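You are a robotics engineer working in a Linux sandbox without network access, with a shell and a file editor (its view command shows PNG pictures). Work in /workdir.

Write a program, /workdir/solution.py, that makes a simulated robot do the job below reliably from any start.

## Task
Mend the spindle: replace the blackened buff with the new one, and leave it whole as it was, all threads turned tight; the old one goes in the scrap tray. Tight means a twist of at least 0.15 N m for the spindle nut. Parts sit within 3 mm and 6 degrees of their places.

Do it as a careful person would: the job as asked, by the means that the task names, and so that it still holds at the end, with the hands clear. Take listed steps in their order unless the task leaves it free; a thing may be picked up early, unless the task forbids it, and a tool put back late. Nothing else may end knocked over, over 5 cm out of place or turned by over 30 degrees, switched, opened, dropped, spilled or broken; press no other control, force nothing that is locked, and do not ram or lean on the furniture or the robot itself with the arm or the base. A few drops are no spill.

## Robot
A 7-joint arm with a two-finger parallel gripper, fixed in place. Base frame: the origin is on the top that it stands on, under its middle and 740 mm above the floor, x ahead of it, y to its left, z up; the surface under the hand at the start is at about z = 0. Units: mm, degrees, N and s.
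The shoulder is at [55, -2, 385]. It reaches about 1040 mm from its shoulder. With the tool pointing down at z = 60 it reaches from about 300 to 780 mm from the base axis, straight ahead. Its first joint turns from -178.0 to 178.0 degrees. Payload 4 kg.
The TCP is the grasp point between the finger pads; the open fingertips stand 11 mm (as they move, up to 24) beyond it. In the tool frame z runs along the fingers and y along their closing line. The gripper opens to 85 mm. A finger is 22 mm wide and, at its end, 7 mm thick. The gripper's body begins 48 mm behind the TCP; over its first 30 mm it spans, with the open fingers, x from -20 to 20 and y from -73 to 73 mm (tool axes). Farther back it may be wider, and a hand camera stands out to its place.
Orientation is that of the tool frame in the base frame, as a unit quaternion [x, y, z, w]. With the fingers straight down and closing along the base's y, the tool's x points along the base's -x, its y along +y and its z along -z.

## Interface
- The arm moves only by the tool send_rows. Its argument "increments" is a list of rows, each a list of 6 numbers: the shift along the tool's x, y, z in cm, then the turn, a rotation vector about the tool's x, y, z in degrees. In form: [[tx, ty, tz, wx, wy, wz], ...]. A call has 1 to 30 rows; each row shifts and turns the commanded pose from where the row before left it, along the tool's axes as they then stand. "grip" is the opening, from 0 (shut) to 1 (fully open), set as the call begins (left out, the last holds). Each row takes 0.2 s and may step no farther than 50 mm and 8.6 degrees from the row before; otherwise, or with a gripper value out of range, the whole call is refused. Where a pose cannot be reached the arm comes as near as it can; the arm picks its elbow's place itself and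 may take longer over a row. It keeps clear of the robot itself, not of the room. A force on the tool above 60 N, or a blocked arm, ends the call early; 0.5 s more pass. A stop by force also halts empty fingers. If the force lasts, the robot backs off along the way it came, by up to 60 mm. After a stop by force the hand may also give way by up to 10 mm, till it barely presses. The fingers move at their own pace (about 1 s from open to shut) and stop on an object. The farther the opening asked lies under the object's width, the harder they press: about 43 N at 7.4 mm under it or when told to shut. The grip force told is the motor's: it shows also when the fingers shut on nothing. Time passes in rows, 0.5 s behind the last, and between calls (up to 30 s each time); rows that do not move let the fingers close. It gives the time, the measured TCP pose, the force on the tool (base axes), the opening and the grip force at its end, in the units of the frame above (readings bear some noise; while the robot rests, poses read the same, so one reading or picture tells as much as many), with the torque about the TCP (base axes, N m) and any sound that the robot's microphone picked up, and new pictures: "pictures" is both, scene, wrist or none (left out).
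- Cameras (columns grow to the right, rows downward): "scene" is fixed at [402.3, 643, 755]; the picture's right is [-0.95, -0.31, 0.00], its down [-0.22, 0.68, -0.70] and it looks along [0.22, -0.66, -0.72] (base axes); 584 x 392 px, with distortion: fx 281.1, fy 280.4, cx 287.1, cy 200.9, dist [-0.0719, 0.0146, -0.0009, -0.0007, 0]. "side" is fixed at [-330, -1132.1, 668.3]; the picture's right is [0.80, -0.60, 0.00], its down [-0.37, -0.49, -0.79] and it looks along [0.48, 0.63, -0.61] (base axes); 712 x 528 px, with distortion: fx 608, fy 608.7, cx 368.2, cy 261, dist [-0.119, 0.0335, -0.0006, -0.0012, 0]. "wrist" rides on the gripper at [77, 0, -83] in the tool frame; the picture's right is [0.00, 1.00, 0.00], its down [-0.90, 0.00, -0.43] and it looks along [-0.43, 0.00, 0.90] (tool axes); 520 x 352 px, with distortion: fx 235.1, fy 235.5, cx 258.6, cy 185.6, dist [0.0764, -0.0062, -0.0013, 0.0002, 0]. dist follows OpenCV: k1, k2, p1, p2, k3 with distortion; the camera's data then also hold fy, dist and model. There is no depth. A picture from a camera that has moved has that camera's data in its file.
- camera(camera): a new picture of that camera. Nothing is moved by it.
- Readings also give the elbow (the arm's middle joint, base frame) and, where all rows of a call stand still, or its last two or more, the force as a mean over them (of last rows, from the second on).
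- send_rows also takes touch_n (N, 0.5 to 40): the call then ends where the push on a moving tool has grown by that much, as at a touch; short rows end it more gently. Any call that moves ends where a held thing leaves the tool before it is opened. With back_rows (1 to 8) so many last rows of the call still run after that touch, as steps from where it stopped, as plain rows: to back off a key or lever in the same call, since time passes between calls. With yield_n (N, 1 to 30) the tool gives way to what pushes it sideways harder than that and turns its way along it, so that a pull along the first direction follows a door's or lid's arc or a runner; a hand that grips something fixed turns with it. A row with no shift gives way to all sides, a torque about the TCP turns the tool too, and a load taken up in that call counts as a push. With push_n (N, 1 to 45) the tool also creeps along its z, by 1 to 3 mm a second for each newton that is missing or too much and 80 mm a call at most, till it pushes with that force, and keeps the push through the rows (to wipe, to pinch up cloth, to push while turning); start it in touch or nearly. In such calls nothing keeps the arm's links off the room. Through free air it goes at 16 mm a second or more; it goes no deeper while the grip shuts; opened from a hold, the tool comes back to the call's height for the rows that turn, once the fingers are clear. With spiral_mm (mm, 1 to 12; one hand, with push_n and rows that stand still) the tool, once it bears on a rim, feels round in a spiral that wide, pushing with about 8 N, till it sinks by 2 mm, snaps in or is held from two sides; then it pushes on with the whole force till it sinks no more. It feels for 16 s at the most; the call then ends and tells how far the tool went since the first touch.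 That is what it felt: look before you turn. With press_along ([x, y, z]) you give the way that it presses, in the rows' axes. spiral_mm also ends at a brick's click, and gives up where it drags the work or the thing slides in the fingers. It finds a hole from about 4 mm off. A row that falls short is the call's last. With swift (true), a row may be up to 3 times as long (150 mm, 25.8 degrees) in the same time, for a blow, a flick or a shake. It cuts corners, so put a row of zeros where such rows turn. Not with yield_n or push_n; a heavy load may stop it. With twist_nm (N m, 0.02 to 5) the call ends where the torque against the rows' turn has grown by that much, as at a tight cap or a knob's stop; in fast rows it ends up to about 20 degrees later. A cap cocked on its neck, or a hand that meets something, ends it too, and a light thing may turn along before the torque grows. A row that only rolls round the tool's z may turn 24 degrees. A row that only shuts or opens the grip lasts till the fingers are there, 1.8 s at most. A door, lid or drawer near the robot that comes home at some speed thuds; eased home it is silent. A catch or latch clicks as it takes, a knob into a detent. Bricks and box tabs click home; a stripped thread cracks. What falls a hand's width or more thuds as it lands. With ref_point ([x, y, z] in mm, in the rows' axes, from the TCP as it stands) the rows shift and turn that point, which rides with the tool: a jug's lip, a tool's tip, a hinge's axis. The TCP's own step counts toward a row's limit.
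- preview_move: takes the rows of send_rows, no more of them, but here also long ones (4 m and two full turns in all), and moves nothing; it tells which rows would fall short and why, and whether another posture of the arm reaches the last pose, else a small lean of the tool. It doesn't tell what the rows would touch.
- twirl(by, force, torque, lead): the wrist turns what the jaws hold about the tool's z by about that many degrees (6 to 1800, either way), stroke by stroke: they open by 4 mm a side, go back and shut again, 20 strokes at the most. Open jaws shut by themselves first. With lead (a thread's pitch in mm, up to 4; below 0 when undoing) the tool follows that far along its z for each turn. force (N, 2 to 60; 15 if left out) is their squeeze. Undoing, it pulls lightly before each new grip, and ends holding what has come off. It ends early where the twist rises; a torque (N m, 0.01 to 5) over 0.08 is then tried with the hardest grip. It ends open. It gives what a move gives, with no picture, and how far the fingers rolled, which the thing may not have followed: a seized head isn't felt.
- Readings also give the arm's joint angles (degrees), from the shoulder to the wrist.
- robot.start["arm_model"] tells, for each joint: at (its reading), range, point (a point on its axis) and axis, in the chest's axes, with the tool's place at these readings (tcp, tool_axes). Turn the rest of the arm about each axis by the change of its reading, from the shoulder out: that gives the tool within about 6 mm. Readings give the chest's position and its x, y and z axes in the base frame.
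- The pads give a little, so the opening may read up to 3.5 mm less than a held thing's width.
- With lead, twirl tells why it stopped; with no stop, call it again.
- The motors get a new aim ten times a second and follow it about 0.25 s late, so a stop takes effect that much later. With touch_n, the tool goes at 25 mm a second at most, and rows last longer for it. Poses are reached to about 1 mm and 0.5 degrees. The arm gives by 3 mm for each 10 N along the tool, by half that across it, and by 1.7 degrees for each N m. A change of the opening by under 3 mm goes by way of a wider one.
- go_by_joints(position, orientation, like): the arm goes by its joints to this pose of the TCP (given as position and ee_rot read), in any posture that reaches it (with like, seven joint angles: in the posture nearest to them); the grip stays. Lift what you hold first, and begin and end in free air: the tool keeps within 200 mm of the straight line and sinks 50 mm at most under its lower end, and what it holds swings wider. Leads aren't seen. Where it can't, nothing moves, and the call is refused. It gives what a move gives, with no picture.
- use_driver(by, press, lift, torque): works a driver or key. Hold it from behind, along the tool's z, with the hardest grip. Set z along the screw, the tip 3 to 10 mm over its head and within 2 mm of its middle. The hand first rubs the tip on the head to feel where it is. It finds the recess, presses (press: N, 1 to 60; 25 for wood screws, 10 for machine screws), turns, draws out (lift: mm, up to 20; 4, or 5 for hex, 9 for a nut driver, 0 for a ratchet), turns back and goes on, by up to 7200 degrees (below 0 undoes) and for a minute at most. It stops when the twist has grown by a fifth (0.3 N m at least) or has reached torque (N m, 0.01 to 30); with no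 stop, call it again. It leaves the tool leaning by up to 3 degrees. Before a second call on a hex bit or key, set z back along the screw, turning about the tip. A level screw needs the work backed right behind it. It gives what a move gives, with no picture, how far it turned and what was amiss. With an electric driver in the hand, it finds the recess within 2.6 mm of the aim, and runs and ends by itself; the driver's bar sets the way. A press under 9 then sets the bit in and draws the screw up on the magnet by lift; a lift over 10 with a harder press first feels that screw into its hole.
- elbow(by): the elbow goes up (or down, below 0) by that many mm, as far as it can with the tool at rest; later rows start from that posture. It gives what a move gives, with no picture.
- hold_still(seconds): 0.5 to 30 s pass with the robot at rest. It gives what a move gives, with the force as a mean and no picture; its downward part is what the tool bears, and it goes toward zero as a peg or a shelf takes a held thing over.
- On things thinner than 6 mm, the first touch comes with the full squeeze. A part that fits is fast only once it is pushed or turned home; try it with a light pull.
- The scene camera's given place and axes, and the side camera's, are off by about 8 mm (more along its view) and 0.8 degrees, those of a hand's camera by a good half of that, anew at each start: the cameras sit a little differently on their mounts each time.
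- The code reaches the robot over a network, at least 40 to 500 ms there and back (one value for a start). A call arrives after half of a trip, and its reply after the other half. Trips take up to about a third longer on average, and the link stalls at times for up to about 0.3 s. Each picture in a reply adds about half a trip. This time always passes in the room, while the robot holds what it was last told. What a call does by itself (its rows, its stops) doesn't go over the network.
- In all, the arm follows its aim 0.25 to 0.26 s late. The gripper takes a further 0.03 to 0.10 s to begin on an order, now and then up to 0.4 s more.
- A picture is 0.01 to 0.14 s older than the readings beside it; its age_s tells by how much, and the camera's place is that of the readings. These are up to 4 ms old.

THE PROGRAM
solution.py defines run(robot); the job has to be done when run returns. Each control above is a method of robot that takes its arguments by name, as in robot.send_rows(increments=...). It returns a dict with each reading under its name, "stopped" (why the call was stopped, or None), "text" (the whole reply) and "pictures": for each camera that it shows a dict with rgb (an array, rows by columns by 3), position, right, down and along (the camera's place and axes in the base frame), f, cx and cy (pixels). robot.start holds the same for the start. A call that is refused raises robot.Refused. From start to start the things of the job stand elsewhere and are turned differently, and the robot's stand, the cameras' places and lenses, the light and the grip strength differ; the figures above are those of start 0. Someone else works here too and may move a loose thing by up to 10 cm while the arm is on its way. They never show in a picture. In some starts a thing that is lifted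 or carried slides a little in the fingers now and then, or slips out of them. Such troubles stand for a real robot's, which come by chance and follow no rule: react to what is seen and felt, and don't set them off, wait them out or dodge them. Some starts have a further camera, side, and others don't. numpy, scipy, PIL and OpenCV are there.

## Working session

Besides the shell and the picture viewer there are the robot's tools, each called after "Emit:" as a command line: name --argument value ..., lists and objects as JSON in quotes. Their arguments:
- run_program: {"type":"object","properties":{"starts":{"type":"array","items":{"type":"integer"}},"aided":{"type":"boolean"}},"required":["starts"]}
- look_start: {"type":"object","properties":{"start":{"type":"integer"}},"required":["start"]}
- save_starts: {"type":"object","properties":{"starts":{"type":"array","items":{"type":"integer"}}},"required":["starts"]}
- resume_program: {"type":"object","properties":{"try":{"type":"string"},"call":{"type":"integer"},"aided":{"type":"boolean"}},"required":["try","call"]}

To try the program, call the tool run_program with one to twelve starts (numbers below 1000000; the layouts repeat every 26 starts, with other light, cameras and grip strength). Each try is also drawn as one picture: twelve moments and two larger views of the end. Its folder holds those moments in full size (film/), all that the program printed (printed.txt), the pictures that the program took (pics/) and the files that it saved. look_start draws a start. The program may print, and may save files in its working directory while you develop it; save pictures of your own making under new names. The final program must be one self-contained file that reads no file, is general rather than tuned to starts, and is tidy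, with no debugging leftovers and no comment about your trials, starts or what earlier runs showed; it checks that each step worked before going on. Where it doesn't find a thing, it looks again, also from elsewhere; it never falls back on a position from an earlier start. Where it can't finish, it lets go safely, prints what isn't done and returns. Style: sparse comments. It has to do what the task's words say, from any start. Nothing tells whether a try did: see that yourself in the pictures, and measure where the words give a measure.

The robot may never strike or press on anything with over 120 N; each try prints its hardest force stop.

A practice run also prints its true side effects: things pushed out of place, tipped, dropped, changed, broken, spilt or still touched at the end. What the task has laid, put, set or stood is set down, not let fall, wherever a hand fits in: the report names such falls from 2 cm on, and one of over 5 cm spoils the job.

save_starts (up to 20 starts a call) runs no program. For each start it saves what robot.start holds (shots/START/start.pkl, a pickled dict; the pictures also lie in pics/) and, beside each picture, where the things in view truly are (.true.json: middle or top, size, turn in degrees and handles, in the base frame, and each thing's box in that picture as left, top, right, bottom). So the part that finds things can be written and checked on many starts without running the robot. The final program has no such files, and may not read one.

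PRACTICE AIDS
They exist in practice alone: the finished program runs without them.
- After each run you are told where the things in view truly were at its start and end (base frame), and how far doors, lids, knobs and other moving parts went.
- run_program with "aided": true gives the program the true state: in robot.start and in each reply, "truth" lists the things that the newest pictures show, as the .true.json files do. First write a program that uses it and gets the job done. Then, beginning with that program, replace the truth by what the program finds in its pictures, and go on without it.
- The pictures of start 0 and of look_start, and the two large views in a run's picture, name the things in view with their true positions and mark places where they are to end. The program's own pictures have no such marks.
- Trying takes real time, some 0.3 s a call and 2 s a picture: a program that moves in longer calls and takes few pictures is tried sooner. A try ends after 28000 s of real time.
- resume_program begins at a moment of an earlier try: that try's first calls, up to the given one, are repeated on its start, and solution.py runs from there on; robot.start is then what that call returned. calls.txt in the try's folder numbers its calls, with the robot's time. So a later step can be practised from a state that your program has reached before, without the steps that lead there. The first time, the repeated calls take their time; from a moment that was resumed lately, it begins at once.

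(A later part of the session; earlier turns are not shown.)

```bash
cd /workdir; cat dev/src/4_job.py; cat dev/wrap.py
```

```text
SPINDLE_TIP = 155.0
OVER_SPINDLE = 205.0
LOOK_HEIGHT = 110.0
BUFF_TILT = 35.0  # straight from above, the palm would meet the spindle's tip before the fingers reach a buff
THREAD_START, PITCH = 134.5, 1.25
STROKE, STROKE_FROM = 192.0, -72.0
TIGHT = 0.3
STACK = (CAP, NUT, FLANGE, COTTON, SPACER)


class Job:
    def __init__(self, robot):
        self.arm = Arm(robot)
        self.start_pictures = robot.start["pictures"]
        self.mount, self.bench, self.top = np.zeros(6), None, None
        self.spindle = self.tray = self.grasp = self.buff_spot = None
        self.mounted = [OLD_BUFF, *STACK[::-1]]
        self.places = {}
        self.blocked = []

    # Looking

    def shot(self):
        arm = self.arm
        picture = (arm.reply.get("pictures") or {}).get("wrist") or arm.robot.camera(camera="wrist")["pictures"]["wrist"]
        shot = Shot(picture, self.mount, self.bench)
        for side in (-1, 1):
            shot.hide(arm.p + finger_corners(arm.gap, side) @ arm.axes.T)
        return shot

    def look(self, p, heading, tilt=0.0, **options):
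        if self.top:
            self.travel(p, heading, tilt, still=2, pictures="wrist", **options)
        else:
            self.arm.go(p, heading, tilt, still=2, pictures="wrist", **options)
        return self.shot()

    def overviews(self, centre):
        heading = bearing(centre)
        yield self.look(flat(centre - 60 * towards(heading), 370), heading, gap=85)
        yield self.look(flat(centre + 20 * towards(heading), 350), heading, 20)

    def spindle_guesses(self):
        yield from sorted((spot_spindle(Shot(p)) for p in self.start_pictures.values()), key=lambda g: -g[0])
        ahead, height = bearing(self.arm.p), max(self.arm.p[2], 350)
        for swing in (0, -30, 30):
            for turn in (0, 75, -75):
                p = flat(470 * towards(ahead + swing), height)
                yield spot_spindle(self.look(p, ahead + swing + turn, 12))

    def survey(self):
        for score, guess in self.spindle_guesses():
            if score < 0.25:
                continue
            shots = list(self.overviews(guess))
            (score, centre), (other_score, other) = map(spot_spindle, shots)
            if min(score, other_score) < 0.25 or np.linalg.norm(centre - other) > 25:
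                continue
            heading = bearing(centre)
            self.arm.go(flat(centre, 260), heading)
            shots += [self.look(flat(centre, OVER_SPINDLE), heading + turn) for turn in (100, 15, -70)]
            score, close = spot_spindle(shots[3])
            if score < 0.25:
                continue
            self.spindle, _, self.mount, quality = calibrate(shots, close)
            if quality > 0.6:
                break
        else:
            raise Failed("the spindle was not found")
        self.bench = shots[1].bench
        self.top = Worktop(shots, self.spindle)
        self.tray = find_tray(shots[1])
        found = [find_part(shot, BUFF, self.spindle, 480, self.on_worktop) for shot in shots]
        self.places[BUFF] = next((pose.base for pose in found if pose), None)
        if self.places[BUFF] is None:
            self.places[BUFF] = self.search(BUFF, self.spindle)
        if self.tray is None:
            self.tray = self.search_tray()
        self.buff_spot = next(self.spots(BUFF), None)

    def on_worktop(self, p):
        return (self.top.at(self.top.from_tall, p) > 5 and self.top.at(self.top.from_edge, p) > 0
                and np.linalg.norm((p - self.spindle)[:2]) > 35)

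    def views_round(self, near):
        """Pictures of the place, then of the bench round it, then of all the bench."""
        heading = bearing(near)
        p = flat(near * min(1.0, 690 / np.linalg.norm(near[:2])), 300)
        for turn in (0, 80, -70):
            yield self.look(p, heading + turn, 10)
        ahead = bearing(self.spindle)
        for reach in (480, 680, 380):
            for turn in (0, 80, -70):
                yield self.look(flat(reach * towards(ahead), 340), ahead + turn, 15)

    def hide_spindle(self, shot):
        for part in self.mounted:
            shot.hide(np.vstack([ring(self.spindle, part.radius + 2, part.seat + z) for z in (0, part.height)]))
        shot.hide(np.vstack([ring(self.spindle, 29, z) for z in (PLATE_TOP, 66)]))
        shot.hide(np.vstack([ring(self.spindle, 8, z) for z in (66, SPINDLE_TIP)]))
        return shot

    def search(self, part, near):
        for shot in self.views_round(near):
            pose = find_part(self.hide_spindle(shot), part, near, 450, self.on_worktop)
            if pose:
                return pose.base
        raise Failed(f"the {part.name} was not found")

    def search_tray(self):
        for shot in self.views_round(self.spindle + 180 * towards(bearing(self.spindle))):
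            tray = find_tray(shot)
            if tray is not None:
                return tray
        raise Failed("the scrap tray was not found")

    def locate(self, part):
        """Measures the part's pose from close above it, seeking it first if it has been moved."""
        for _ in range(5):
            near = self.places[part]
            heading = min(self.headings(flat(near, LOOK_HEIGHT), 0.0), default=(0, None))[1]
            height = LOOK_HEIGHT if heading is not None else OVER_SPINDLE
            heading = bearing(near) if heading is None else heading
            shot = self.hide_spindle(self.look(flat(near, height), heading, gap=70))
            pose = find_part(shot, part, near, 130, self.on_worktop)
            self.places[part] = pose.base if pose else self.search(part, near)
            if pose and np.linalg.norm((pose.base - near)[:2]) < 15:
                return pose, shot
        raise Failed(f"the {part.name} could not be measured")

    # Moving about

    def travel(self, p, heading, tilt=0.0, **options):
        """Goes up, across at the lowest height that is clear, and down."""
        arm, body = self.arm, np.vstack([HAND, FINGERS])
        now = angles(arm.aim_axes)
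        for height in (90.0, OVER_SPINDLE, 260.0, 330.0):
            start, end = flat(arm.aim, max(arm.aim[2], height)), flat(p, max(p[2], height))
            way = arm.poses((start, *now), (end, heading, tilt), 12)
            if min(self.top.clearance(q, axes, body) for q, axes in way) > 9:
                break
        if start[2] > arm.aim[2] + 3:
            arm.go(start)
        if end[2] > p[2]:
            arm.go(end, heading, tilt, gap=options.get("gap"))
        arm.go(p, heading, tilt, **options)

    def headings(self, p, tilt, shift=lambda axes: 0):
        """The headings, with their costs, at which the hand has room with its TCP at p + shift(axes)."""
        # Leaning straight outward would take the wrist through its singular pose.
        turns, best = (np.arange(45, 121, 15), 75) if tilt > 20 else (np.arange(-75, 106, 15), 0)
        for turn in turns:
            heading = bearing(p) + turn
            axes = orientation(heading, tilt)
            room = self.top.clearance(p + shift(axes), axes)
            if room > 8 and self.arm.reaches(p + shift(axes), axes):
                yield 0.1 * abs(turn - best) + max(30 - room, 0), heading

    def spots(self, part):
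        others = [(p, other.radius) for other, p in self.places.items() if other is not part] + self.blocked
        if self.buff_spot is not None and part is not BUFF:
            others.append((self.buff_spot, BUFF.radius))
        for spot in self.top.spots(part, others):
            if part not in (BUFF, OLD_BUFF) or min(self.headings(flat(spot, 25), BUFF_TILT), default=(99,))[0] < 8:
                yield spot

    # Holding

    def grip_point(self, part, pose, heading, tilt):
        return pose.base + part.grip * UP + (tilt > 20) * 2 * (UP - towards(heading))

    def close_on(self, part, pose):
        arm = self.arm
        arm.set_gap(part.width - 10)
        if abs(arm.gap - part.width) > 3.5:
            arm.set_gap(part.width + 14)
            return False
        self.grasp = Pose((pose.base - arm.p) @ arm.axes * [1, 0, 1], pose.axis @ arm.axes * [1, 0, 1])
        arm.held = part
        return True

    def let_go(self, room=12):
        part, self.arm.held = self.arm.held, None
        self.arm.set_gap(part.width + room)

    def upright_tilt(self):
        return float(np.clip(np.degrees(np.arctan2(self.grasp.axis[0], -self.grasp.axis[2])), -18, 55))

    def holding_at(self, base, heading):
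        """The TCP's pose that stands the held part on base."""
        tilt = self.upright_tilt()
        return base - orientation(heading, tilt) @ self.grasp.base, heading, tilt

    def clutter(self, shot, part, pose, heading, tilt):
        """How much of the ground where the fingers come down shows edges or lies out of sight."""
        ahead = towards(heading)
        across = np.cross(UP, ahead)
        points = np.array([pose.base + 3 * UP + x * ahead + side * y * across for side in (-1, 1)
                           for x in np.arange(-15, 16 + 0.3 * tilt, 2) for y in np.arange(5, 22, 2) + part.width / 2])
        outside = np.linalg.norm(shot.on_plane(shot.project(points), pose.base[2] + part.height)[:, :2]
                                 - pose.base[:2], axis=1) > part.radius + 3
        outside &= np.linalg.norm((points - pose.base)[:, :2], axis=1) > part.radius + 4
        slope = np.hypot(*np.gradient(shot.light))
        u, v = shot.project(points[outside]).T
        return float((ndimage.map_coordinates(slope, [v, u], order=1, cval=1.0) > 0.07).mean())

    def pick(self, part, pose, shot, tilt):
        """Takes up a loose part; False if no grip has room or the grip misses."""
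        arm = self.arm
        leaning = pose.axis[2] < np.cos(np.radians(7))
        options = []
        for cost, heading in self.headings(pose.base + part.grip * UP, tilt):
            if leaning:
                cost += 100 * abs(np.cross(UP, towards(heading)) @ pose.axis)
            else:
                cost += 300 * self.clutter(shot, part, pose, heading, tilt)
            options.append((cost, heading))
        cost, heading = min(options, default=(np.inf, None))
        if heading is None or tilt > 20 and (leaning or cost > 12):
            return False
        p = self.grip_point(part, pose, heading, tilt)
        self.travel(p + 28 * UP, heading, tilt, gap=part.width + 15)
        arm.go_exactly(p + 24 * UP, heading, tilt)
        arm.go(p, step=5, touch_n=4)
        if arm.stopped:
            arm.go_z(arm.p[2] + 1.5)
        if arm.p[2] < p[2] + 7 and self.close_on(part, pose):
            del self.places[part]
            arm.go_z(90, step=20)
            return True
        arm.go_z(LOOK_HEIGHT)
        return False

    def fetch(self, part):
        tilt = BUFF_TILT if part in (BUFF, OLD_BUFF) else 0.0
        for _ in range(5):
            pose, shot = self.locate(part)
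            if self.pick(part, pose, shot, tilt):
                return
            if tilt and self.pick(part, *self.locate(part), 0.0):
                self.park(part)
        raise Failed(f"the {part.name} could not be picked up")

    def set_down(self, base, heading, room=12):
        arm, part = self.arm, self.arm.held
        p, heading, tilt = self.holding_at(base, heading)
        self.travel(p + 16 * UP, heading, tilt)
        arm.go(p - 6 * UP, step=2.5, touch_n=3)
        self.let_go(room)
        self.places[part] = base
        arm.go_z(90)

    def park(self, part):
        for _ in range(8):
            tilt = self.upright_tilt()
            spot, heading = next(((spot, heading) for spot in self.spots(part)
                                  for _, heading in sorted(self.headings(spot + part.grip * UP, tilt))), (None, None))
            if spot is None:
                break
            shot = self.look(flat(spot, OVER_SPINDLE), heading, tilt)
            points = np.vstack([ring(spot, r, 0) for r in np.arange(4, part.radius + 18, 4)])
            if shot.share(points, BENCH, UNSEEN) > 0.95:
                return self.set_down(spot, heading)
            self.blocked.append((spot, part.radius))
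        raise Failed(f"there is no room to set the {part.name} down")

    def scrap(self, part):
        arm = self.arm
        for _ in range(3):
            heading = bearing(self.tray) + 35
            tray = find_tray(self.look(flat(self.tray - 150 * towards(bearing(self.tray)), 230), heading,
                                       self.upright_tilt()))
            if tray is not None:
                break
            self.tray = self.search_tray()
        else:
            raise Failed("the scrap tray was not found")
        self.tray = tray
        for inward, turn in ((0, 35), (0, 25), (10, 25), (20, 25), (20, 10), (0, 60), (0, 90)):
            base = flat(tray - inward * towards(bearing(tray)), GROUNDS[RED])
            p, heading, tilt = self.holding_at(base, bearing(tray) + turn)
            axes = orientation(heading, tilt)
            if arm.reaches(p, axes) and self.top.clearance(p, axes) > 8:
                return self.set_down(base, heading, 9)
        raise Failed("the scrap tray is out of reach")

    # At the spindle

    def work_heading(self, part):
        return (bearing(self.spindle) + 75, BUFF_TILT) if part in (BUFF, OLD_BUFF) else (bearing(self.spindle), 0.0)

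    def grip_on_spindle(self, part):
        arm = self.arm
        heading, tilt = self.work_heading(part)
        pose = Pose(flat(self.spindle, part.seat), UP)
        p = self.grip_point(part, pose, heading, tilt)
        self.travel(flat(p, OVER_SPINDLE), heading, tilt, gap=part.width + 16)
        arm.go_exactly(p + 22 * UP, heading, tilt)
        arm.go(p, step=5, touch_n=5)
        if arm.stopped:
            arm.go_z(arm.p[2] + 1)
        return arm.p[2] < p[2] + 6 and self.close_on(part, pose)

    def take_off(self, part):
        arm = self.arm
        if not self.grip_on_spindle(part):
            arm.go_z(OVER_SPINDLE)
            raise Failed(f"the {part.name} was not found on the spindle")
        if part is NUT:
            self.unscrew()
        self.mounted.remove(part)
        arm.go_z(OVER_SPINDLE, step=10)

    def unscrew(self):
        arm = self.arm
        lead = PITCH * STROKE / 360
        self.let_go(9)
        arm.roll(-STROKE_FROM)
        for _ in range(22):
            arm.roll(-STROKE, lift=2.5, gap=NUT.width - 8)
            if arm.force[2] > -2.5:
                z = arm.aim[2]
                arm.go_z(z + 6, step=2, touch_n=7, still=2)
                if not arm.stopped and arm.force[2] > -3:
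                    arm.held = NUT
                    return
                arm.go_z(z)
            arm.roll(STROKE, lift=lead - 2.5, gap=NUT.width + 9)
        arm.go_z(OVER_SPINDLE)
        raise Failed("the nut does not come off")

    def slide_on(self, part, seat):
        """Lowers the held part over the shaft until its underside is at seat."""
        arm = self.arm
        heading = self.work_heading(part)[0]
        home = self.holding_at(flat(self.spindle, seat), heading)[0][2]
        for _ in range(3):
            p, heading, tilt = self.holding_at(flat(self.spindle, SPINDLE_TIP + 9), heading)
            self.travel(flat(p, OVER_SPINDLE), heading, tilt)
            arm.go_exactly(p, heading, tilt)
            for _ in range(4):
                arm.go_z(home - 4, step=4, touch_n=5)
                if arm.p[2] < home + 4:
                    return
                arm.feel_for_hole(4 if arm.p[2] > p[2] - 14 else 2)
            arm.go_z(OVER_SPINDLE, step=10)
        raise Failed(f"the {part.name} does not go on")

    def put_on(self, part):
        self.slide_on(part, THREAD_START if part is NUT else part.seat + 2 * (part is CAP))
        if part is CAP:
            self.press_cap()
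        self.let_go(9)
        self.mounted.append(part)
        if part is NUT:
            self.screw_on()
        self.arm.go_z(OVER_SPINDLE, step=20)

    def screw_on(self):
        arm = self.arm
        first = bearing(self.spindle) + STROKE_FROM + STROKE
        z = THREAD_START + NUT.grip
        for _ in range(22):
            self.rewind(first, z)
            arm.roll(STROKE, lift=-2, gap=NUT.width - 3.5, twist_nm=0.12)
            z = max(z - PITCH * STROKE / 360, NUT.seat + NUT.grip)
            if arm.stopped:
                self.rewind(first - 60, z)
                if self.tighten():
                    return self.check_nut()
        raise Failed("the nut does not come tight")

    def rewind(self, heading, z):
        arm = self.arm
        ahead = bearing(self.spindle)
        turn = wrap(angles(arm.aim_axes)[0] - ahead) - wrap(heading - ahead)
        arm.roll(turn or 0.1, lift=z - arm.aim[2], gap=NUT.width + 9)
        if np.linalg.norm((arm.p - self.spindle)[:2]) > 1.2:
            arm.go_exactly(flat(self.spindle, z), heading)

    def tighten(self):
        arm = self.arm
        rest = arm.twist
        arm.set_gap(0)
        twists = [0.0]
        for _ in range(24):
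            arm.roll(4 if twists[-1] < 0.08 else 1.5)
            twists.append(arm.twist - rest / 2)
            if twists[-1] > TIGHT:
                return True
        return np.median(twists[-5:]) > 0.2

    def check_nut(self):
        """Feels the nut's top with the fingertips, one on each side of the shaft."""
        arm = self.arm
        top, gap = NUT.seat + NUT.height, 15
        arm.set_gap(NUT.width + 9)
        arm.go_z(top + fingertip(gap) + 12, step=10)
        arm.go(flat(self.spindle, top + fingertip(gap) + 9), bearing(self.spindle), gap=gap, still=3)
        arm.go_z(top + fingertip(gap) - 4, step=1.5, touch_n=3)
        error = arm.p[2] - fingertip(gap) - top
        if abs(error) > 2.5:
            raise Failed(f"the nut is tight {error:.1f} mm from its seat")

    def press_cap(self):
        arm = self.arm
        for _ in range(3):
            arm.go_z(arm.p[2] - 8, step=1.5, touch_n=14)
            arm.send([arm.STILL] * 2)
            if "snap" in arm.heard.rpartition("pop")[2]:
                return
            arm.feel_for_hole(2)
        raise Failed("the cap does not click home")

    # The job

    def carry(self, part, deliver):
        for _ in range(5):
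            try:
                if part in self.mounted:
                    self.take_off(part)
                else:
                    self.fetch(part)
                return deliver(part)
            except Slipped:
                self.arm.held = None
                self.places[part] = flat(self.arm.p)
        raise Failed(f"the {part.name} keeps slipping")

    def steps(self):
        yield "find the spindle, the new buff and the tray", self.survey
        for part in STACK:
            yield f"take the {part.name} off", lambda part=part: self.carry(part, self.park)
        yield "put the blackened buff in the tray", lambda: self.carry(OLD_BUFF, self.scrap)
        for part in (BUFF, *STACK[::-1]):
            yield f"put the {part.name} on", lambda part=part: self.carry(part, self.put_on)

    def withdraw(self):
        arm = self.arm
        if arm.held:
            try:
                self.park(arm.held)
            except (Failed, Slipped):
                arm.held = None
        arm.set_gap(max(arm.gap, 40))
        arm.go_z(max(arm.p[2], 300))


def run(robot):
    job = Job(robot)
    steps = list(job.steps())
    for done, (_, step) in enumerate(steps):
        try:
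            step()
        except (Failed, robot.Refused) as trouble:
            print(f"Stopped: {trouble}. Not done: " + "; ".join(name for name, _ in steps[done:]) + ".")
            break
    else:
        print("The spindle is mended and the blackened buff is in the scrap tray.")
    job.withdraw()


# ---- development wrapper ----
import pickle as _pk, traceback as _tb, sys as _sys
np.set_printoptions(precision=1, suppress=True, linewidth=200)
_log = None
def L(*a):
    print(*a, file=_log, flush=True)
class _Spy:
    def __init__(s, r):
        s.r = r; s.start = r.start; s.Refused = r.Refused; s.n = 0; s.T = {}
    def __getattr__(s, name):
        f = getattr(s.r, name)
        def call(**k):
            o = f(**k); s.n += 1
            fr = _sys._getframe(1); who = []
            while fr and len(who) < 9:
                n = fr.f_code.co_name
                if n not in ('send', 'inner', '<lambda>', 'carry', 'run', '_run', '<listcomp>', '<genexpr>') and fr.f_globals is globals(): who.append(n)
                fr = fr.f_back
            opt = {a: (round(b * 85) if a == 'grip' else b) for a, b in k.items() if a not in ('increments', 'pictures', 'press_along')}
            if 'position' in o:
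                h, t = angles(Rotation.from_quat(o['ee_rot']).as_matrix())
                L(s.n, o['clock'], '/'.join(who[::-1]), len(k.get('increments', [])), opt or '', np.array(o['position']), f'h{h:.0f} t{t:.0f}', 'F', np.array(o.get('mean force', o['force'])), 'Mz', o['ft_torque'][2], 'g', o['finger_gap'],
                  'q', np.round(o['joint angles']).astype(int)[[2, 4, 5, 6]], (o['stopped'] or '')[11:75], o.get('heard', ''), [v for a, v in o.items() if 'out of reach' in a] or '')
            else: L(s.n, name, o.get('text', '')[:200] if name != 'camera' else '')
            for t in o.get('truth') or []:
                old = s.T.get(t['name']); new = (t.get('centre') or t.get('top'), t.get('tilt'))
                if old is None or np.abs(np.array(old[0]) - new[0]).max() > 1.5 or abs((old[1] or 0) - (new[1] or 0)) > 1: L('      TRUE', t['name'], *new); s.T[t['name']] = new
            if (o.get('pictures') or {}).get('wrist'):
                d = dict(o['pictures']['wrist']); a = _job.arm
                if 'position' in o: d.update(p=np.array(o['position']), R=Rotation.from_quat(o['ee_rot']).as_matrix(), gap=o['finger_gap'])
                else: d.update(p=a.p, R=a.axes, gap=a.gap)
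                d.update(truth={t['name']: t for t in o.get('truth') or []}, mount=_job.mount, bench=_job.bench, held=a.held and a.held.name, grasp=_job.grasp and tuple(_job.grasp), spindle=_job.spindle, who=who)
                _pk.dump(d, open(f'w{s.n:03d}.pkl', 'wb'))
            return o
        return call
def _short(v):
    if isinstance(v, Part): return v.name
    if isinstance(v, (float, np.floating)): return f'{v:.2f}'
    if isinstance(v, np.ndarray): return np.array2string(v, precision=2)
    if isinstance(v, (tuple, list)): return '(' + ' '.join(_short(x) for x in v) + ')'
    return str(v) if v is None or isinstance(v, (bool, int, str, np.bool_)) else '.'
def _trace(ns, name):
    f = ns[name] if isinstance(ns, dict) else getattr(ns, name)
    def inner(*a, **k):
        r = f(*a, **k); L('    #', name, _short([x for x in a if isinstance(x, Part)]), '->', _short(r)); return r
    ns.__setitem__(name, inner) if isinstance(ns, dict) else setattr(ns, name, inner)
for _n in ('calibrate', 'find_part', 'find_tray', 'spot_spindle', 'find_fallen'):
    if _n in globals(): _trace(globals(), _n)
for _n in ('pick', 'tighten', 'measure_grasp'):
    if hasattr(Job, _n): _trace(Job, _n)
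_init = Job.__init__
def _i(self, robot):
    global _job
    _job = self; _init(self, robot)
Job.__init__ = _i
_run = run
def run(robot):
    global _log
    _log = open('log.txt', 'w')
    try: _run(_Spy(robot))
    except Exception:
        L(_tb.format_exc()); print(_tb.format_exc()[-600:])
```

```bash
cd /workdir; cat dev/src/1_vision.py; cat dev/src/2_find.py
```

```text
"""Replaces the blackened buff on the polishing spindle. Units: mm, degrees, N, N m."""
from collections import namedtuple

import cv2
import numpy as np
from scipy import ndimage
from scipy.optimize import least_squares
from scipy.spatial.transform import Rotation

UP = np.array([0.0, 0.0, 1.0])

# Colours as log(R/G), log(B/G), taken against the bench's own.
BENCH, WHITE, BLUE, WOOD, YELLOW, RED, GREEN, DARK, UNSEEN = range(9)
TINTS = np.array([(0, 0), (0.15, 0.02), (0.07, 0.15), (0.31, -0.19), (0.33, -0.52), (0.7, 0), (-0.35, -0.1)])

# width: where it is gripped; seat: its underside on the spindle; grip: TCP over its underside;
# face: inner radius, outer radius and height of the ring that shows its colour; rims: (radius, height).
Part = namedtuple("Part", "name width radius height seat grip colours face rims")
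CAP = Part("cap", 18, 9, 20, 143, 26.5, (RED,), (0, 8, 12), ((8.8, 16),))
NUT = Part("nut", 27, 13.5, 15, 127, 25.7, (YELLOW,), (5.5, 12.5, 15), ((13.5, 15.4), (4.2, 15.4)))
FLANGE = Part("flange", 24, 20, 12, 114, 29.5, (BLUE, DARK), (7, 18, 6), ((20.3, 2.5), (11.7, 12.3), (5.8, 12.3)))
COTTON = Part("cotton wheel", 53, 27, 18, 96, 23.8, (YELLOW,), (7, 24, 18), ((27.1, 16.8), (5.3, 18)))
SPACER = Part("spacer", 24, 12, 14, 82, 26.4, (WHITE, BLUE, DARK), (6.5, 11, 14), ((12, 14), (5.5, 14)))
OLD_BUFF = Part("blackened buff", 52, 27, 16, 66, 23.0, (DARK,), (7, 24, 14), ((27.2, 13), (5.4, 14.3)))
BUFF = OLD_BUFF._replace(name="new buff", colours=(WHITE,))
PLATE_HALF, PLATE_TOP, BOARD_TOP = 60.0, 12.0, 9.0


def flat(p, z=0.0):
    return np.array([p[0], p[1], z], float)


def bearing(p):
    return np.degrees(np.arctan2(p[1], p[0]))


def towards(heading):
    a = np.radians(heading)
    return np.stack([np.cos(a), np.sin(a), np.zeros_like(a)], -1)


def ring(centre, radius, z, n=36):
    return flat(centre, z) + radius * towards(np.arange(n) * 360.0 / n)


def disc(radius):
    n = int(radius)
    return np.hypot(*np.mgrid[-n:n + 1, -n:n + 1]) <= radius


def grid(centre, half, step, z):
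    t = np.arange(-half, half + step / 2, step)
    return np.stack(np.broadcast_arrays(centre[0] + t[:, None], centre[1] + t[None], z), -1)


class Shot:
    """A picture, its colour classes and its camera; mount corrects the camera's given pose."""

    def __init__(self, picture, mount=np.zeros(6), bench=None):
        self.picture = picture
        self.set_mount(mount)
        rgb = picture["rgb"].astype(np.float32)
        self.tone = cv2.GaussianBlur(rgb, (0, 0), 0.6) / 100
        self.redness = self.tone @ np.float32([1, -1.2, 0])
        log = np.log(cv2.GaussianBlur(rgb, (0, 0), 0.9) + 4)
        light, tint = log[..., 1], log[..., [0, 2]] - log[..., [1]]
        lit = light > 3.6
        if bench is None:
            bench = np.median(tint[lit & (tint[..., 0] <= np.percentile(tint[lit][:, 0], 12))], 0)
        for _ in range(3):
            alike = lit & (np.abs(tint - bench).max(-1) < 0.05)
            if alike.sum() > 3000:
                bench = np.median(tint[alike], 0)
        self.bench = bench
        self.tint = (tint - bench).astype(np.float32)
        self.light = light - (np.median(light[alike]) if alike.any() else 4.5)
        self.colour = np.linalg.norm(self.tint[:, :, None] - TINTS, axis=-1).argmin(-1).astype(np.uint8)
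        self.colour[(self.light < -0.85) & np.isin(self.colour, (WHITE, BLUE, WOOD))] = DARK

    def set_mount(self, mount):
        given = np.column_stack([self.picture[k] for k in ("right", "down", "along")])
        self.origin = self.picture["position"] + given @ mount[:3]
        self.axes = given @ Rotation.from_rotvec(mount[3:], degrees=True).as_matrix()

    def project(self, points):
        c = self.picture
        local = (np.asarray(points, float) - self.origin) @ self.axes
        depth = np.maximum(local[..., 2], 1e-3)
        x, y = np.clip(local[..., 0] / depth, -1.5, 1.5), np.clip(local[..., 1] / depth, -1.5, 1.5)
        k1, k2, p1, p2, k3 = c.get("dist", np.zeros(5))
        r2 = x * x + y * y
        gain = 1 + r2 * (k1 + r2 * (k2 + r2 * k3))
        u = c["f"] * (x * gain + 2 * p1 * x * y + p2 * (r2 + 2 * x * x)) + c["cx"]
        v = c.get("fy", c["f"]) * (y * gain + p1 * (r2 + 2 * y * y) + 2 * p2 * x * y) + c["cy"]
        return np.stack([u, v], -1)

    def on_plane(self, pixels, z):
        c = self.picture
        lens = np.array([[c["f"], 0, c["cx"]], [0, c.get("fy", c["f"]), c["cy"]], [0, 0, 1]])
        xy = cv2.undistortPoints(np.reshape(pixels, (-1, 1, 2)).astype(float), lens, np.array(c.get("dist", np.zeros(5))))
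        rays = np.column_stack([xy[:, 0], np.ones(len(xy))]) @ self.axes.T
        return self.origin + rays * ((z - self.origin[2]) / np.minimum(rays[:, 2], -1e-3))[:, None]

    def hide(self, points):
        outline = cv2.convexHull(np.rint(self.project(points)).astype(np.int32))
        cv2.fillConvexPoly(self.colour, outline, UNSEEN)

    def colour_at(self, points):
        u, v = np.moveaxis(np.rint(self.project(points)).astype(int), -1, 0)
        rows, columns = self.colour.shape
        inside = (u >= 0) & (u < columns) & (v >= 0) & (v < rows)
        return np.where(inside, self.colour[v.clip(0, rows - 1), u.clip(0, columns - 1)], UNSEEN)

    def share(self, points, *colours):
        return np.isin(self.colour_at(points), colours).mean()

    def edges(self, image, points, tangents, reach):
        """Seeks the edge across each model point: its normal, its place along that, and its strength."""
        pixels = self.project(points)
        normals = (self.project(points + tangents) - pixels)[:, ::-1] * [1, -1]
        normals /= np.linalg.norm(normals, axis=1, keepdims=True) + 1e-9
        steps = np.arange(-reach - 1, reach + 1.1, 0.5)
        u, v = np.moveaxis((pixels[:, None] + steps[:, None] * normals[:, None]).astype(np.float32), -1, 0)
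        profile = np.atleast_3d(cv2.remap(image, u, v, cv2.INTER_CUBIC, borderMode=cv2.BORDER_REPLICATE))
        slope = np.linalg.norm(profile[:, 2:] - profile[:, :-2], axis=-1)
        k = (slope[:, 1:-1] * np.exp(-0.5 * (steps[2:-2] / reach) ** 2)).argmax(1) + 1
        before, peak, after = (slope[np.arange(len(k)), k + i] for i in (-1, 0, 1))
        shift = np.clip(0.5 * (after - before) / np.maximum(2 * peak - before - after, 1e-6), -1, 1)
        return normals, (normals * pixels).sum(1) + steps[k + 1] + 0.5 * shift, peak


def fit_edges(model, x, spread, reaches):
    """Fits x so that the outlines of model(x), each (shot, image, points, tangents, used), lie on edges.

    Returns x and the share of the outlines that found an edge."""
    start = x = np.array(x, float)
    for reach in reaches:
        found = []
        for shot, image, points, tangents, used in model(x):
            normals, places, strength = shot.edges(image, points, tangents, reach)
            found.append((normals, places, np.minimum(strength / 0.05, 1) * used, used))

        def misses(y):
            return np.concatenate([(shot.project(points) * normals).sum(1) - places
                                   for (shot, _, points, _, _), (normals, places, _, _) in zip(model(y), found)])

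        weights = np.concatenate([f[2] for f in found])
        x = least_squares(lambda y: np.r_[misses(y) * weights, 0.3 * (y - start) / spread], x,
                          loss="cauchy", f_scale=0.15 * reach + 0.1, max_nfev=12).x
    return x, ((np.abs(misses(x)) < 0.8) & (weights > 0.5)).sum() / max(sum(f[3].sum() for f in found), 1)


def spot_spindle(shot):
    """The likeliest red cap over a yellow wheel over a blue plate, with a score."""
    count, _, stats, middles = cv2.connectedComponentsWithStats((shot.colour == RED).astype(np.uint8))
    best = (0.0, None)
    for i in range(1, count):
        p = shot.on_plane(middles[i], CAP.seat + 11)[0]
        size = np.sqrt(stats[i, cv2.CC_STAT_AREA]) * np.linalg.norm(p - shot.origin) / shot.picture["f"]
        if 10 < size < 32 and 250 < np.hypot(*p[:2]) < 850:
            wheel = shot.share(ring(p, 23, COTTON.seat + 15), YELLOW, WOOD)
            plate = shot.share(ring(p, 50, PLATE_TOP), BLUE)
            best = max(best, (wheel * plate, flat(p)), key=lambda b: b[0])
    return best


def plate_outline(centre, yaw):
    normals = np.repeat(towards(yaw + np.arange(4) * 90.0), 14, 0)
    tangents = np.cross(UP, normals)
    return flat(centre) + PLATE_HALF * normals + tangents * np.tile(np.linspace(-54, 54, 14), 4)[:, None], normals


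def calibrate(shots, centre):
    """Fits the spindle's axis and the hand camera's mount to the outlines of the cap and the plate."""
    def plate_match(yaw):
        points, normals = plate_outline(centre, yaw)
        points = points + PLATE_TOP * UP
        return sum(s.share(points - 7 * normals, BLUE) - s.share(points + 7 * normals, BLUE) for s in shots)

    def model(x):
        outlines = []
        for shot, blueness in zip(shots, blues):
            shot.set_mount(x[4:])
            points, normals = plate_outline(x, x[2])
            near = ((shot.picture["position"] - points) * normals).sum(1) > 0
            points = points + np.where(near, 0, PLATE_TOP)[:, None] * UP
            clear = (shot.colour_at(points - 7 * normals) == BLUE) & (shot.colour_at(points + 7 * normals) == BENCH)
            outlines.append((shot, blueness, points, np.cross(UP, normals), clear))
            normals = towards(np.arange(0, 360, 10.0))
            near = normals @ (shot.picture["position"] - flat(centre)) > 0
            points = flat(x, CAP.seat) + x[3] * normals + np.where(near, 0, CAP.rims[0][1])[:, None] * UP
            outlines.append((shot, shot.redness, points, np.cross(UP, normals), np.ones(len(points), bool)))
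        return outlines

    blues = [s.tone @ np.float32([0, -2 * np.exp(s.bench[1]), 2]) for s in shots]
    start = [*centre[:2], max(np.arange(0, 90, 2.0), key=plate_match), CAP.radius, 0, 0, 0, 0, 0, 0]
    x, quality = fit_edges(model, start, np.array([20, 20, 10, 0.3, 4, 4, 4, 0.4, 0.4, 0.4]), (12, 8, 4, 2.5, 2))
    model(x)
    return flat(x), x[2], x[4:], quality


Pose = namedtuple("Pose", "base axis")
GROUNDS = {BENCH: 0.0, WOOD: BOARD_TOP, BLUE: PLATE_TOP, RED: 4.0}


def rim_outlines(shot, part, pose):
    """The part's top rims; for the cap, whose top is a cone, its outline."""
    across = np.cross(pose.axis, pose.base - shot.origin)
    across /= np.linalg.norm(across)
    outlines = []
    for radius, height in part.rims:
        turns = towards(np.linspace(0, 360, int(12 + 1.5 * radius), endpoint=False))
        normals = turns[:, :1] * across + turns[:, 1:2] * np.cross(pose.axis, across)
        heights = np.full(len(turns), float(height))
        if part is CAP:
            heights[turns[:, 1] > 0] = 0
        points = pose.base + radius * normals + heights[:, None] * pose.axis
        image = shot.redness if part is CAP else shot.tone
        outlines.append((shot, image, points, np.cross(pose.axis, normals), np.ones(len(points), bool)))
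    return outlines


def fit_part(shot, part, base, level):
    """Fits an upright part's pose; unless the ground is level, its height and lean are left open."""
    def pose(x):
        axis = Rotation.from_rotvec([x[3], x[4], 0], degrees=True).apply(UP)
        return Pose(x[:3] + part.height * (UP - axis), axis)

    spread = np.array([10, 10, 0.03, 0.03, 0.03] if level else [10, 10, 2, 6, 6])
    x, quality = fit_edges(lambda x: rim_outlines(shot, part, pose(x)), [*base, 0, 0], spread,
                           (3, 2) if level else (7, 5, 3, 2))
    return pose(x), quality


def candidates(shot, part, near, reach):
    """Places where a patch of the part's colour and size shows, as (score, underside), best first."""
    inner, outer, height = part.face
    step = 1.5
    cells = grid(near, reach + 45, step, height)
    mask = np.isin(shot.colour_at(cells), part.colours).astype(np.float32)
    t = np.arange(-30, 31) * step
    r = np.hypot(t[:, None], t[None])
    face, around = (r >= inner) & (r <= outer), (r >= part.radius + 6) & (r <= part.radius + 11)
    score = cv2.filter2D(mask, -1, face / face.sum() - around / around.sum())
    peaks = (score == ndimage.maximum_filter(score, 15)) & (score > 0.4)
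    peaks &= np.linalg.norm(cells[..., :2] - near[:2], axis=-1) <= reach
    return [(score[tuple(i)], flat(cells[tuple(i)])) for i in np.argwhere(peaks)[np.argsort(-score[peaks])]]


def find_part(shot, part, near, reach, allowed=lambda p: True):
    best, top = None, 1.15
    for score, place in [c for c in candidates(shot, part, near, reach) if allowed(c[1])][:4]:
        around = shot.colour_at(ring(place, part.radius + 9, 5))
        ground = max(GROUNDS, key=lambda c: (around == c).sum())
        place = flat(shot.on_plane(shot.project(place + part.face[2] * UP), GROUNDS[ground] + part.face[2])[0],
                     GROUNDS[ground])
        pose, quality = fit_part(shot, part, place, True)
        if quality < 0.8 and part.radius > 15:
            leaning, better = fit_part(shot, part, place, False)
            if better > quality + 0.15:
                pose, quality = leaning, better
        if quality > 0.5 and score + quality > top:
            best, top = pose, score + quality
    return best


def find_tray(shot):
    """The middle of the largest red square that shows whole, or None."""
    mask = cv2.morphologyEx((shot.colour == RED).astype(np.uint8), cv2.MORPH_OPEN, np.ones((3, 3)))
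    for outline in sorted(cv2.findContours(mask, cv2.RETR_EXTERNAL, cv2.CHAIN_APPROX_NONE)[0], key=len)[::-1][:3]:
        middle, size, _ = cv2.minAreaRect(shot.on_plane(outline, 28)[:, :2].astype(np.float32))
        if 112 < min(size) and max(size) < 155:
            return flat(middle)
    return None


def orientation(heading, tilt=0.0):
    """Tool axes with x along the heading and the fingers leaning from straight down toward it."""
    ahead, t = towards(heading), np.radians(tilt)
    x, z = np.cos(t) * ahead + np.sin(t) * UP, np.sin(t) * ahead - np.cos(t) * UP
    return np.column_stack([x, np.cross(z, x), z])


def fingertip(gap):
    """How far the fingertips stand beyond the TCP."""
    return np.sqrt(56.8 ** 2 - (gap / 2 - 5.4) ** 2) - 32


def finger_corners(gap, side):
    half, tip = gap / 2, fingertip(gap) + 2
    section = ((half - 2, tip), (half + 10, tip), (half + 36, -35), (half + 36, -55), (half - 4, -55))
    return np.array([(x, side * y, z) for x in (-14, 14) for y, z in section])


# Points on the hand's body, its camera and the wrist; and round the fingers with what they hold.
HAND = np.vstack([[(x, y * w, z) for x in (-20, 20) for y in np.linspace(-1, 1, 7) for w, z in ((60, -20), (73, -48))],
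                  [(x, y, z) for x, z in ((55, -62), (100, -75), (100, -110)) for y in (-40, -20, 0, 20, 40)],
                  *[ring((0, 0), r, z, 12) for r, z in ((42, -85), (48, -140), (55, -200), (60, -260), (65, -320))]])
FINGERS = np.vstack([ring((0, 0), 28, 28, 12), [(0, y, 22) for y in (-48, 0, 48)]])


def hull(mask):
    outline = cv2.convexHull(np.argwhere(mask)[:, ::-1].astype(np.int32))
    return cv2.fillConvexPoly(np.zeros(mask.shape, np.uint8), outline, 1) > 0


class Worktop:
    """A map from above: the bare bench, its edge, and what stands tall."""

    STEP, HALF = 4.0, 560

    def __init__(self, shots, spindle):
        self.spindle = spindle
        self.cells = grid(spindle, self.HALF, self.STEP, 0.0)
        seen = np.array([shot.colour_at(self.cells) for shot in shots])
        bare, wood = (seen == BENCH).any(0), (seen == WOOD).any(0)
        pale = ndimage.binary_opening((seen == WHITE).any(0) & ~bare & ~wood, disc(2))
        labels, count = ndimage.label(ndimage.binary_closing(pale, disc(1)))
        tall = np.zeros(bare.shape, bool)
        for i in range(1, count + 1):
            if (labels == i).sum() * self.STEP ** 2 > 75 ** 2:
                tall |= hull(labels == i)
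        self.bare = ndimage.binary_opening(~ndimage.binary_opening(~bare, disc(1)), disc(2)) & ~tall
        labels = ndimage.label(self.bare)[0]
        bench = hull(labels == np.bincount(labels[labels > 0]).argmax())
        self.from_tall = self.distance(~tall) - self.distance(tall)
        self.from_edge = self.distance(bench)

    def distance(self, mask):
        return ndimage.distance_transform_edt(mask) * self.STEP if not mask.all() else np.full(mask.shape, 1e3)

    def at(self, layer, points):
        index = np.rint((np.asarray(points)[..., :2] - self.cells[0, 0, :2]) / self.STEP).astype(int)
        index = index.clip(0, len(layer) - 1)
        return layer[index[..., 0], index[..., 1]]

    def within(self, centre, radius):
        return np.linalg.norm(self.cells[..., :2] - centre[:2], axis=-1) < radius

    def clearance(self, p, axes, body=HAND, with_spindle=True):
        """How far the body stays from the leaflet, which leans back, and from the spindle."""
        points = p + body @ axes.T
        room = np.where(points[:, 2] < 290, self.at(self.from_tall, points) + 0.45 * points[:, 2], 1e3)
        if with_spindle:
            beside = np.linalg.norm(points[:, :2] - self.spindle[:2], axis=1) - np.where(points[:, 2] < 125, 27, 14)
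            room = np.minimum(room, np.maximum(beside, points[:, 2] - 163))
        return room.min()

    def spots(self, part, others):
        """Free places for the part, best first; others are the (place, radius) of what lies about."""
        free = self.bare.copy()
        for place, radius in others:
            free &= ~self.within(place, radius)
        room = self.distance(free) - part.radius
        away = np.linalg.norm(self.cells - self.spindle, axis=-1)
        reach = np.linalg.norm(self.cells, axis=-1)
        cost = (away + 8 * np.maximum(40 - room, 0) + 4 * np.maximum(135 - away, 0)
                + 4 * np.maximum(90 - self.from_tall, 0) + 2 * np.maximum(100 - self.from_edge, 0))
        usable = ((room > 24) & (away > 112) & (self.from_tall > 60) & (self.from_edge > 45)
                  & (reach > 340) & (reach < 745))
        for spot in self.cells[usable][np.argsort(cost[usable])]:
            if self.at(self.from_tall, np.linspace(self.spindle, spot, 12)).min() > 40:
                yield spot
```

View /workdir/start0/pics/000_scene.png

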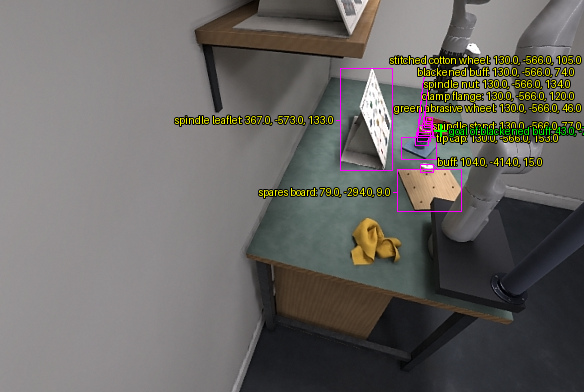

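```bash
cd /workdir; ls runs/011_start0 | head -50 | tr '\n' ' '; wc -l runs/011_start*/log.txt; cut -c1-210 runs/011_start0/log.txt | sed -n '1,75p'
```

```text
calls.txt film film.png log.txt pics printed.txt solution.py w001.pkl w002.pkl w004.pkl w005.pkl w006.pkl w014.pkl w053.pkl w067.pkl w080.pkl w094.pkl w110.pkl w118.pkl w119.pkl w128.pkl w129.pkl w130.pkl w131.pkl w132.pkl w133.pkl    235 runs/011_start0/log.txt
   399 runs/011_start13/log.txt
   420 runs/011_start24/log.txt
   199 runs/011_start4/log.txt
  1253 total
    # spot_spindle () -> (0.00 None)
    # spot_spindle () -> (0.69 [ 126.6  -574.82    0.  ])
    # spot_spindle () -> (0.81 [ 137.51 -554.43    0.  ])
1 4.3 survey/overviews/look/go 16 {'grip': 85} [ 122.5 -496.3  370.5] h-76 t-0 F [-0.4 -0.2  0.1] Mz 0.0 g 84.8 q [-18   9  76  -1]   
      TRUE spindle stand [130.0, -566.0, 77.0] 0
      TRUE green abrasive wheel [130.0, -566.0, 46.0] 0
      TRUE buff [104.0, -414.0, 15.0] 18
      TRUE stitched cotton wheel [130.0, -566.0, 105.0] 0
      TRUE clamp flange [130.0, -566.0, 120.0] 0
      TRUE spindle nut [130.0, -566.0, 134.0] 0
      TRUE tip cap [130.0, -566.0, 153.0] 0
      TRUE blackened buff [130.0, -566.0, 74.0] 0
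      TRUE worn tray [43.0, -777.0, 4.0] None
      TRUE spindle leaflet [367.0, -573.0, 133.0] 0
      TRUE spares board [79.0, -294.0, 9.0] 0
2 6.2 survey/overviews/look/go 5  [ 142.2 -573.6  350.2] h-76 t20 F [ 0.3 -0.8 -0.3] Mz 0.01 g 84.8 q [-18   9  48  -1]   
      TRUE scrap tray [43.0, -777.0, 15.0] 0
    # spot_spindle () -> (1.00 [ 137.1  -569.06    0.  ])
    # spot_spindle () -> (0.86 [ 137.28 -566.79    0.  ])
3 7.8 survey/go 3  [ 137.6 -569.1  259.8] h-77 t0 F [0.4 0.4 0. ] Mz 0.02 g 84.8 q [-15  11  67  -2]   
4 11.6 survey/look/go 15  [ 136.8 -569.9  205. ] h24 t-0 F [-0.3 -0.2 -0.3] Mz 0.0 g 84.8 q [-37  32  64  84]   
5 15.1 survey/look/go 13  [ 136.8 -569.4  205.4] h-61 t-0 F [-0.3  0.1 -0.1] Mz 0.01 g 84.8 q [-16  14  60  11]   
6 18.7 survey/look/go 13  [ 136.9 -569.7  205.1] h213 t-0 F [0.1 0.3 0. ] Mz -0.02 g 84.8 q [  4  -3  59 -62]   
    # spot_spindle () -> (0.65 [ 137.52 -566.84    0.  ])
    # calibrate () -> ([ 130.11 -566.28    0.  ] 64.19 [ 5.48  2.55  2.62 -0.09  0.19  0.03] 0.98)
    # find_tray () -> [  43.17 -776.33    0.  ]
    # find_part (new buff) -> ([ 104.13 -413.53    0.  ] [ 0. -0.  1.])
    # find_part (new buff) -> ([ 101.98 -407.88    1.16] [ 0.1  -0.35  0.93])
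    # find_part (new buff) -> ([ 102.7  -412.01    7.5 ] [ 0.11 -0.27  0.96])
    # find_part (new buff) -> ([ 102.16 -408.72    4.78] [ 0.09 -0.31  0.95])
    # find_part (new buff) -> ([ 102.64 -410.89    6.54] [ 0.11 -0.31  0.94])
7 24.5 take_off/grip_on_spindle/travel/go 9 {'grip': 34} [ 130.2 -566.5  204.4] h-77 t-0 F [ 0.1 -0.1 -0.2] Mz 0.01 g 33.6 q [-14  12  59  -3]   
8 25.8 take_off/grip_on_spindle/go_exactly/go 3  [ 129.6 -566.2  191.4] h-77 t-0 F [-0.1 -0.  -0.4] Mz 0.0 g 33.6 q [-13  12  58  -3]   
9 27.2 take_off/grip_on_spindle/go_exactly/go 3  [ 129.6 -566.3  191.4] h-77 t-0 F [-0.  -0.5 -0.2] Mz 0.04 g 33.6 q [-14  12  58  -2]   
10 28.6 take_off/grip_on_spindle/go_exactly/go 3  [ 130.8 -567.   191.4] h-77 t0 F [ 0.1  0.1 -0.4] Mz -0.02 g 33.6 q [-14  12  58  -2]   
11 30.3 take_off/grip_on_spindle/go 5 {'touch_n': 5} [ 129.8 -565.9  169.1] h-77 t0 F [ 0.5 -0.7 -0.5] Mz 0.01 g 33.6 q [-13  12  55  -3]   
12 31.9 take_off/grip_on_spindle/close_on/set_gap 1 {'grip': 8} [ 130.3 -565.9  169.3] h-77 t0 F [0.6 0.3 0.2] Mz 0.0 g 17.3 q [-13  12  55  -3]   
13 33.4 take_off/go_z/go 4  [ 131.2 -565.6  204.6] h-77 t0 F [0.5 0.4 0.5] Mz -0.02 g 17.3 q [-13  11  59  -2]  pop 
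      TRUE tip cap [131.0, -566.0, 189.0] 0
14 35.5 park/look/travel/go 5  [ 157.2 -698.6  206.6] h-77 t0 F [ 0.2 -0.6  0.5] Mz -0.01 g 17.3 q [-11  10  86   2]   
      TRUE tip cap [157.0, -699.0, 190.0] 0
15 37.1 park/set_down/travel/go 3  [ 157.5 -698.3   94. ] h-77 t0 F [0.  0.1 1.4] Mz 0.0 g 17.3 q [-12  12  72   1]   
      TRUE tip cap [158.0, -698.0, 78.0] 0
16 38.5 park/set_down/travel/go 2  [ 157.7 -698.1   42.7] h-77 t0 F [-0.5 -0.2 -1.1] Mz 0.01 g 17.3 q [-11  12  69   1]   
      TRUE tip cap [158.0, -698.0, 27.0] 0
17 41.1 park/set_down/go 9 {'touch_n': 3} [ 157.5 -698.7   26. ] h-77 t0 F [0.4 0.8 1.2] Mz -0.02 g 17.3 q [-11  12  68   1] row 9: the force on the tool changed by as much as was asked; th  
      TRUE tip cap [158.0, -699.0, 10.0] 0
18 42.5 park/set_down/let_go/set_gap 1 {'grip': 30} [ 157.4 -698.7   25.8] h-77 t0 F [0.1 0.  0. ] Mz -0.01 g 30.3 q [-11  12  68   1]   
19 43.8 park/set_down/go_z/go 2  [ 158.3 -699.2   89.3] h-77 t0 F [ 0.  -0.1 -0.5] Mz 0.0 g 30.3 q [-11  11  72   1]   
20 45.1 take_off/grip_on_spindle/travel/go 3  [ 157.9 -696.7  203.6] h-77 t0 F [-0.2  0.2 -0.5] Mz 0.02 g 29.9 q [-11  10  85   2]   
21 47.0 take_off/grip_on_spindle/travel/go 4 {'grip': 43} [ 130.2 -564.5  205.7] h-77 t-0 F [-0.1 -0.8 -0.3] Mz 0.03 g 43.4 q [-13  11  59  -2]   
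22 48.5 take_off/grip_on_spindle/go_exactly/go 4  [ 130.6 -565.3  173.4] h-77 t-0 F [ 0.1 -0.4 -0.4] Mz -0.01 g 43.4 q [-12  11  56  -2]   
23 49.9 take_off/grip_on_spindle/go_exactly/go 3  [ 130.1 -566.2  174.9] h-77 t0 F [ 0.3 -0.3  0.1] Mz -0.01 g 43.4 q [-12  11  55  -2]   
24 51.6 take_off/grip_on_spindle/go 5 {'touch_n': 5} [ 130.2 -566.1  153.1] h-77 t0 F [-0.3  0.5 -0.2] Mz -0.01 g 43.4 q [-12  11  52  -2]   
25 53.0 take_off/grip_on_spindle/close_on/set_gap 1 {'grip': 17} [ 130.1 -566.3  153.4] h-77 t0 F [-0.   0.   0.1] Mz 0.04 g 27.6 q [-12  11  52  -2]   
26 54.1 take_off/unscrew/let_go/set_gap 1 {'grip': 36} [ 130.1 -566.2  153.3] h-77 t0 F [-0.1  0.3 -0.2] Mz 0.02 g 35.6 q [-12  11  52  -2]   
27 55.8 take_off/unscrew/roll 3  [ 129.8 -566.1  154. ] h210 t-0 F [-0.5  0.4 -0.1] Mz 0.01 g 35.6 q [ 37 -35  58 -41]   
28 59.9 take_off/unscrew/roll 10 {'grip': 19} [ 130.  -566.1  154.5] h43 t-0 F [ 1.1  1.3 -6.2] Mz 0.06 g 26.8 q [-54  51  66  92]   
29 64.5 take_off/unscrew/roll 10 {'grip': 36} [ 130.8 -566.   154.9] h211 t-0 F [ 0.9 -0.3  0.5] Mz 0.0 g 35.8 q [ 50 -46  65 -34]   
30 68.6 take_off/unscrew/roll 10 {'grip': 19} [ 130.1 -566.1  155.5] h43 t-0 F [-1.9  3.2 -4. ] Mz -0.01 g 28.2 q [-51  48  65  94]   
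      TRUE spindle nut [130.0, -566.0, 136.0] 0
31 72.9 take_off/unscrew/roll 10 {'grip': 36} [ 129.7 -566.   155.5] h211 t-0 F [-0.3 -0.8  0.1] Mz 0.01 g 35.7 q [ 50 -47  64 -34]   
32 77.1 take_off/unscrew/roll 10 {'grip': 19} [ 130.4 -565.8  155.9] h43 t0 F [ 1.2  1.8 -5.2] Mz 0.04 g 27.1 q [-51  49  65  94]   
33 81.8 take_off/unscrew/roll 10 {'grip': 36} [ 130.1 -567.5  156.8] h210 t0 F [-0.5 -1.  -0.4] Mz 0.01 g 36.4 q [ 52 -48  65 -34]   
34 86.0 take_off/unscrew/roll 10 {'grip': 19} [ 130.8 -565.4  156.9] h43 t0 F [ 3.1  4.3 -2.7] Mz 0.03 g 27.6 q [-53  50  66  94]   
35 90.7 take_off/unscrew/roll 10 {'grip': 36} [ 130.3 -567.3  157.2] h211 t-0 F [ 0.  -0.6  0.8] Mz -0.01 g 35.7 q [ 52 -48  65 -34]   
36 94.9 take_off/unscrew/roll 10 {'grip': 19} [ 130.5 -565.6  157.4] h43 t0 F [ 1.3  2.7 -5.8] Mz 0.01 g 27.6 q [-51  48  65  94]   
      TRUE spindle nut [130.0, -566.0, 138.0] 0
37 99.2 take_off/unscrew/roll 10 {'grip': 36} [ 130.  -566.2  156.7] h211 t0 F [ 0.2  1.4 -0.8] Mz 0.0 g 35.7 q [ 50 -46  64 -34]   
38 103.3 take_off/unscrew/roll 10 {'grip': 19} [ 130.2 -565.8  157.6] h43 t0 F [ 2.5  4.5 -5.7] Mz -0.01 g 27.1 q [-54  51  67  93]   
39 108.1 take_off/unscrew/roll 10 {'grip': 36} [ 130.5 -566.1  158.3] h210 t0 F [ 0.2 -0.7 -0.4] Mz -0.03 g 36.3 q [ 49 -45  64 -35]   
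40 112.2 take_off/unscrew/roll 10 {'grip': 19} [ 129.9 -566.1  159.1] h43 t-0 F [ 0.8  0.4 -6.7] Mz 0.03 g 28.2 q [-55  52  67  92]   
41 116.9 take_off/unscrew/roll 10 {'grip': 36} [ 130.2 -565.9  158.6] h211 t0 F [-0.2 -0.5 -0.2] Mz -0.01 g 36.2 q [ 49 -45  64 -35]   
42 121.4 take_off/unscrew/roll 10 {'grip': 19} [ 130.  -566.   159.7] h43 t0 F [ 0.8  2.7 -5.5] Mz -0.02 g 27.5 q [-52  49  66  94]   
      TRUE spindle nut [130.0, -566.0, 140.0] 0
```

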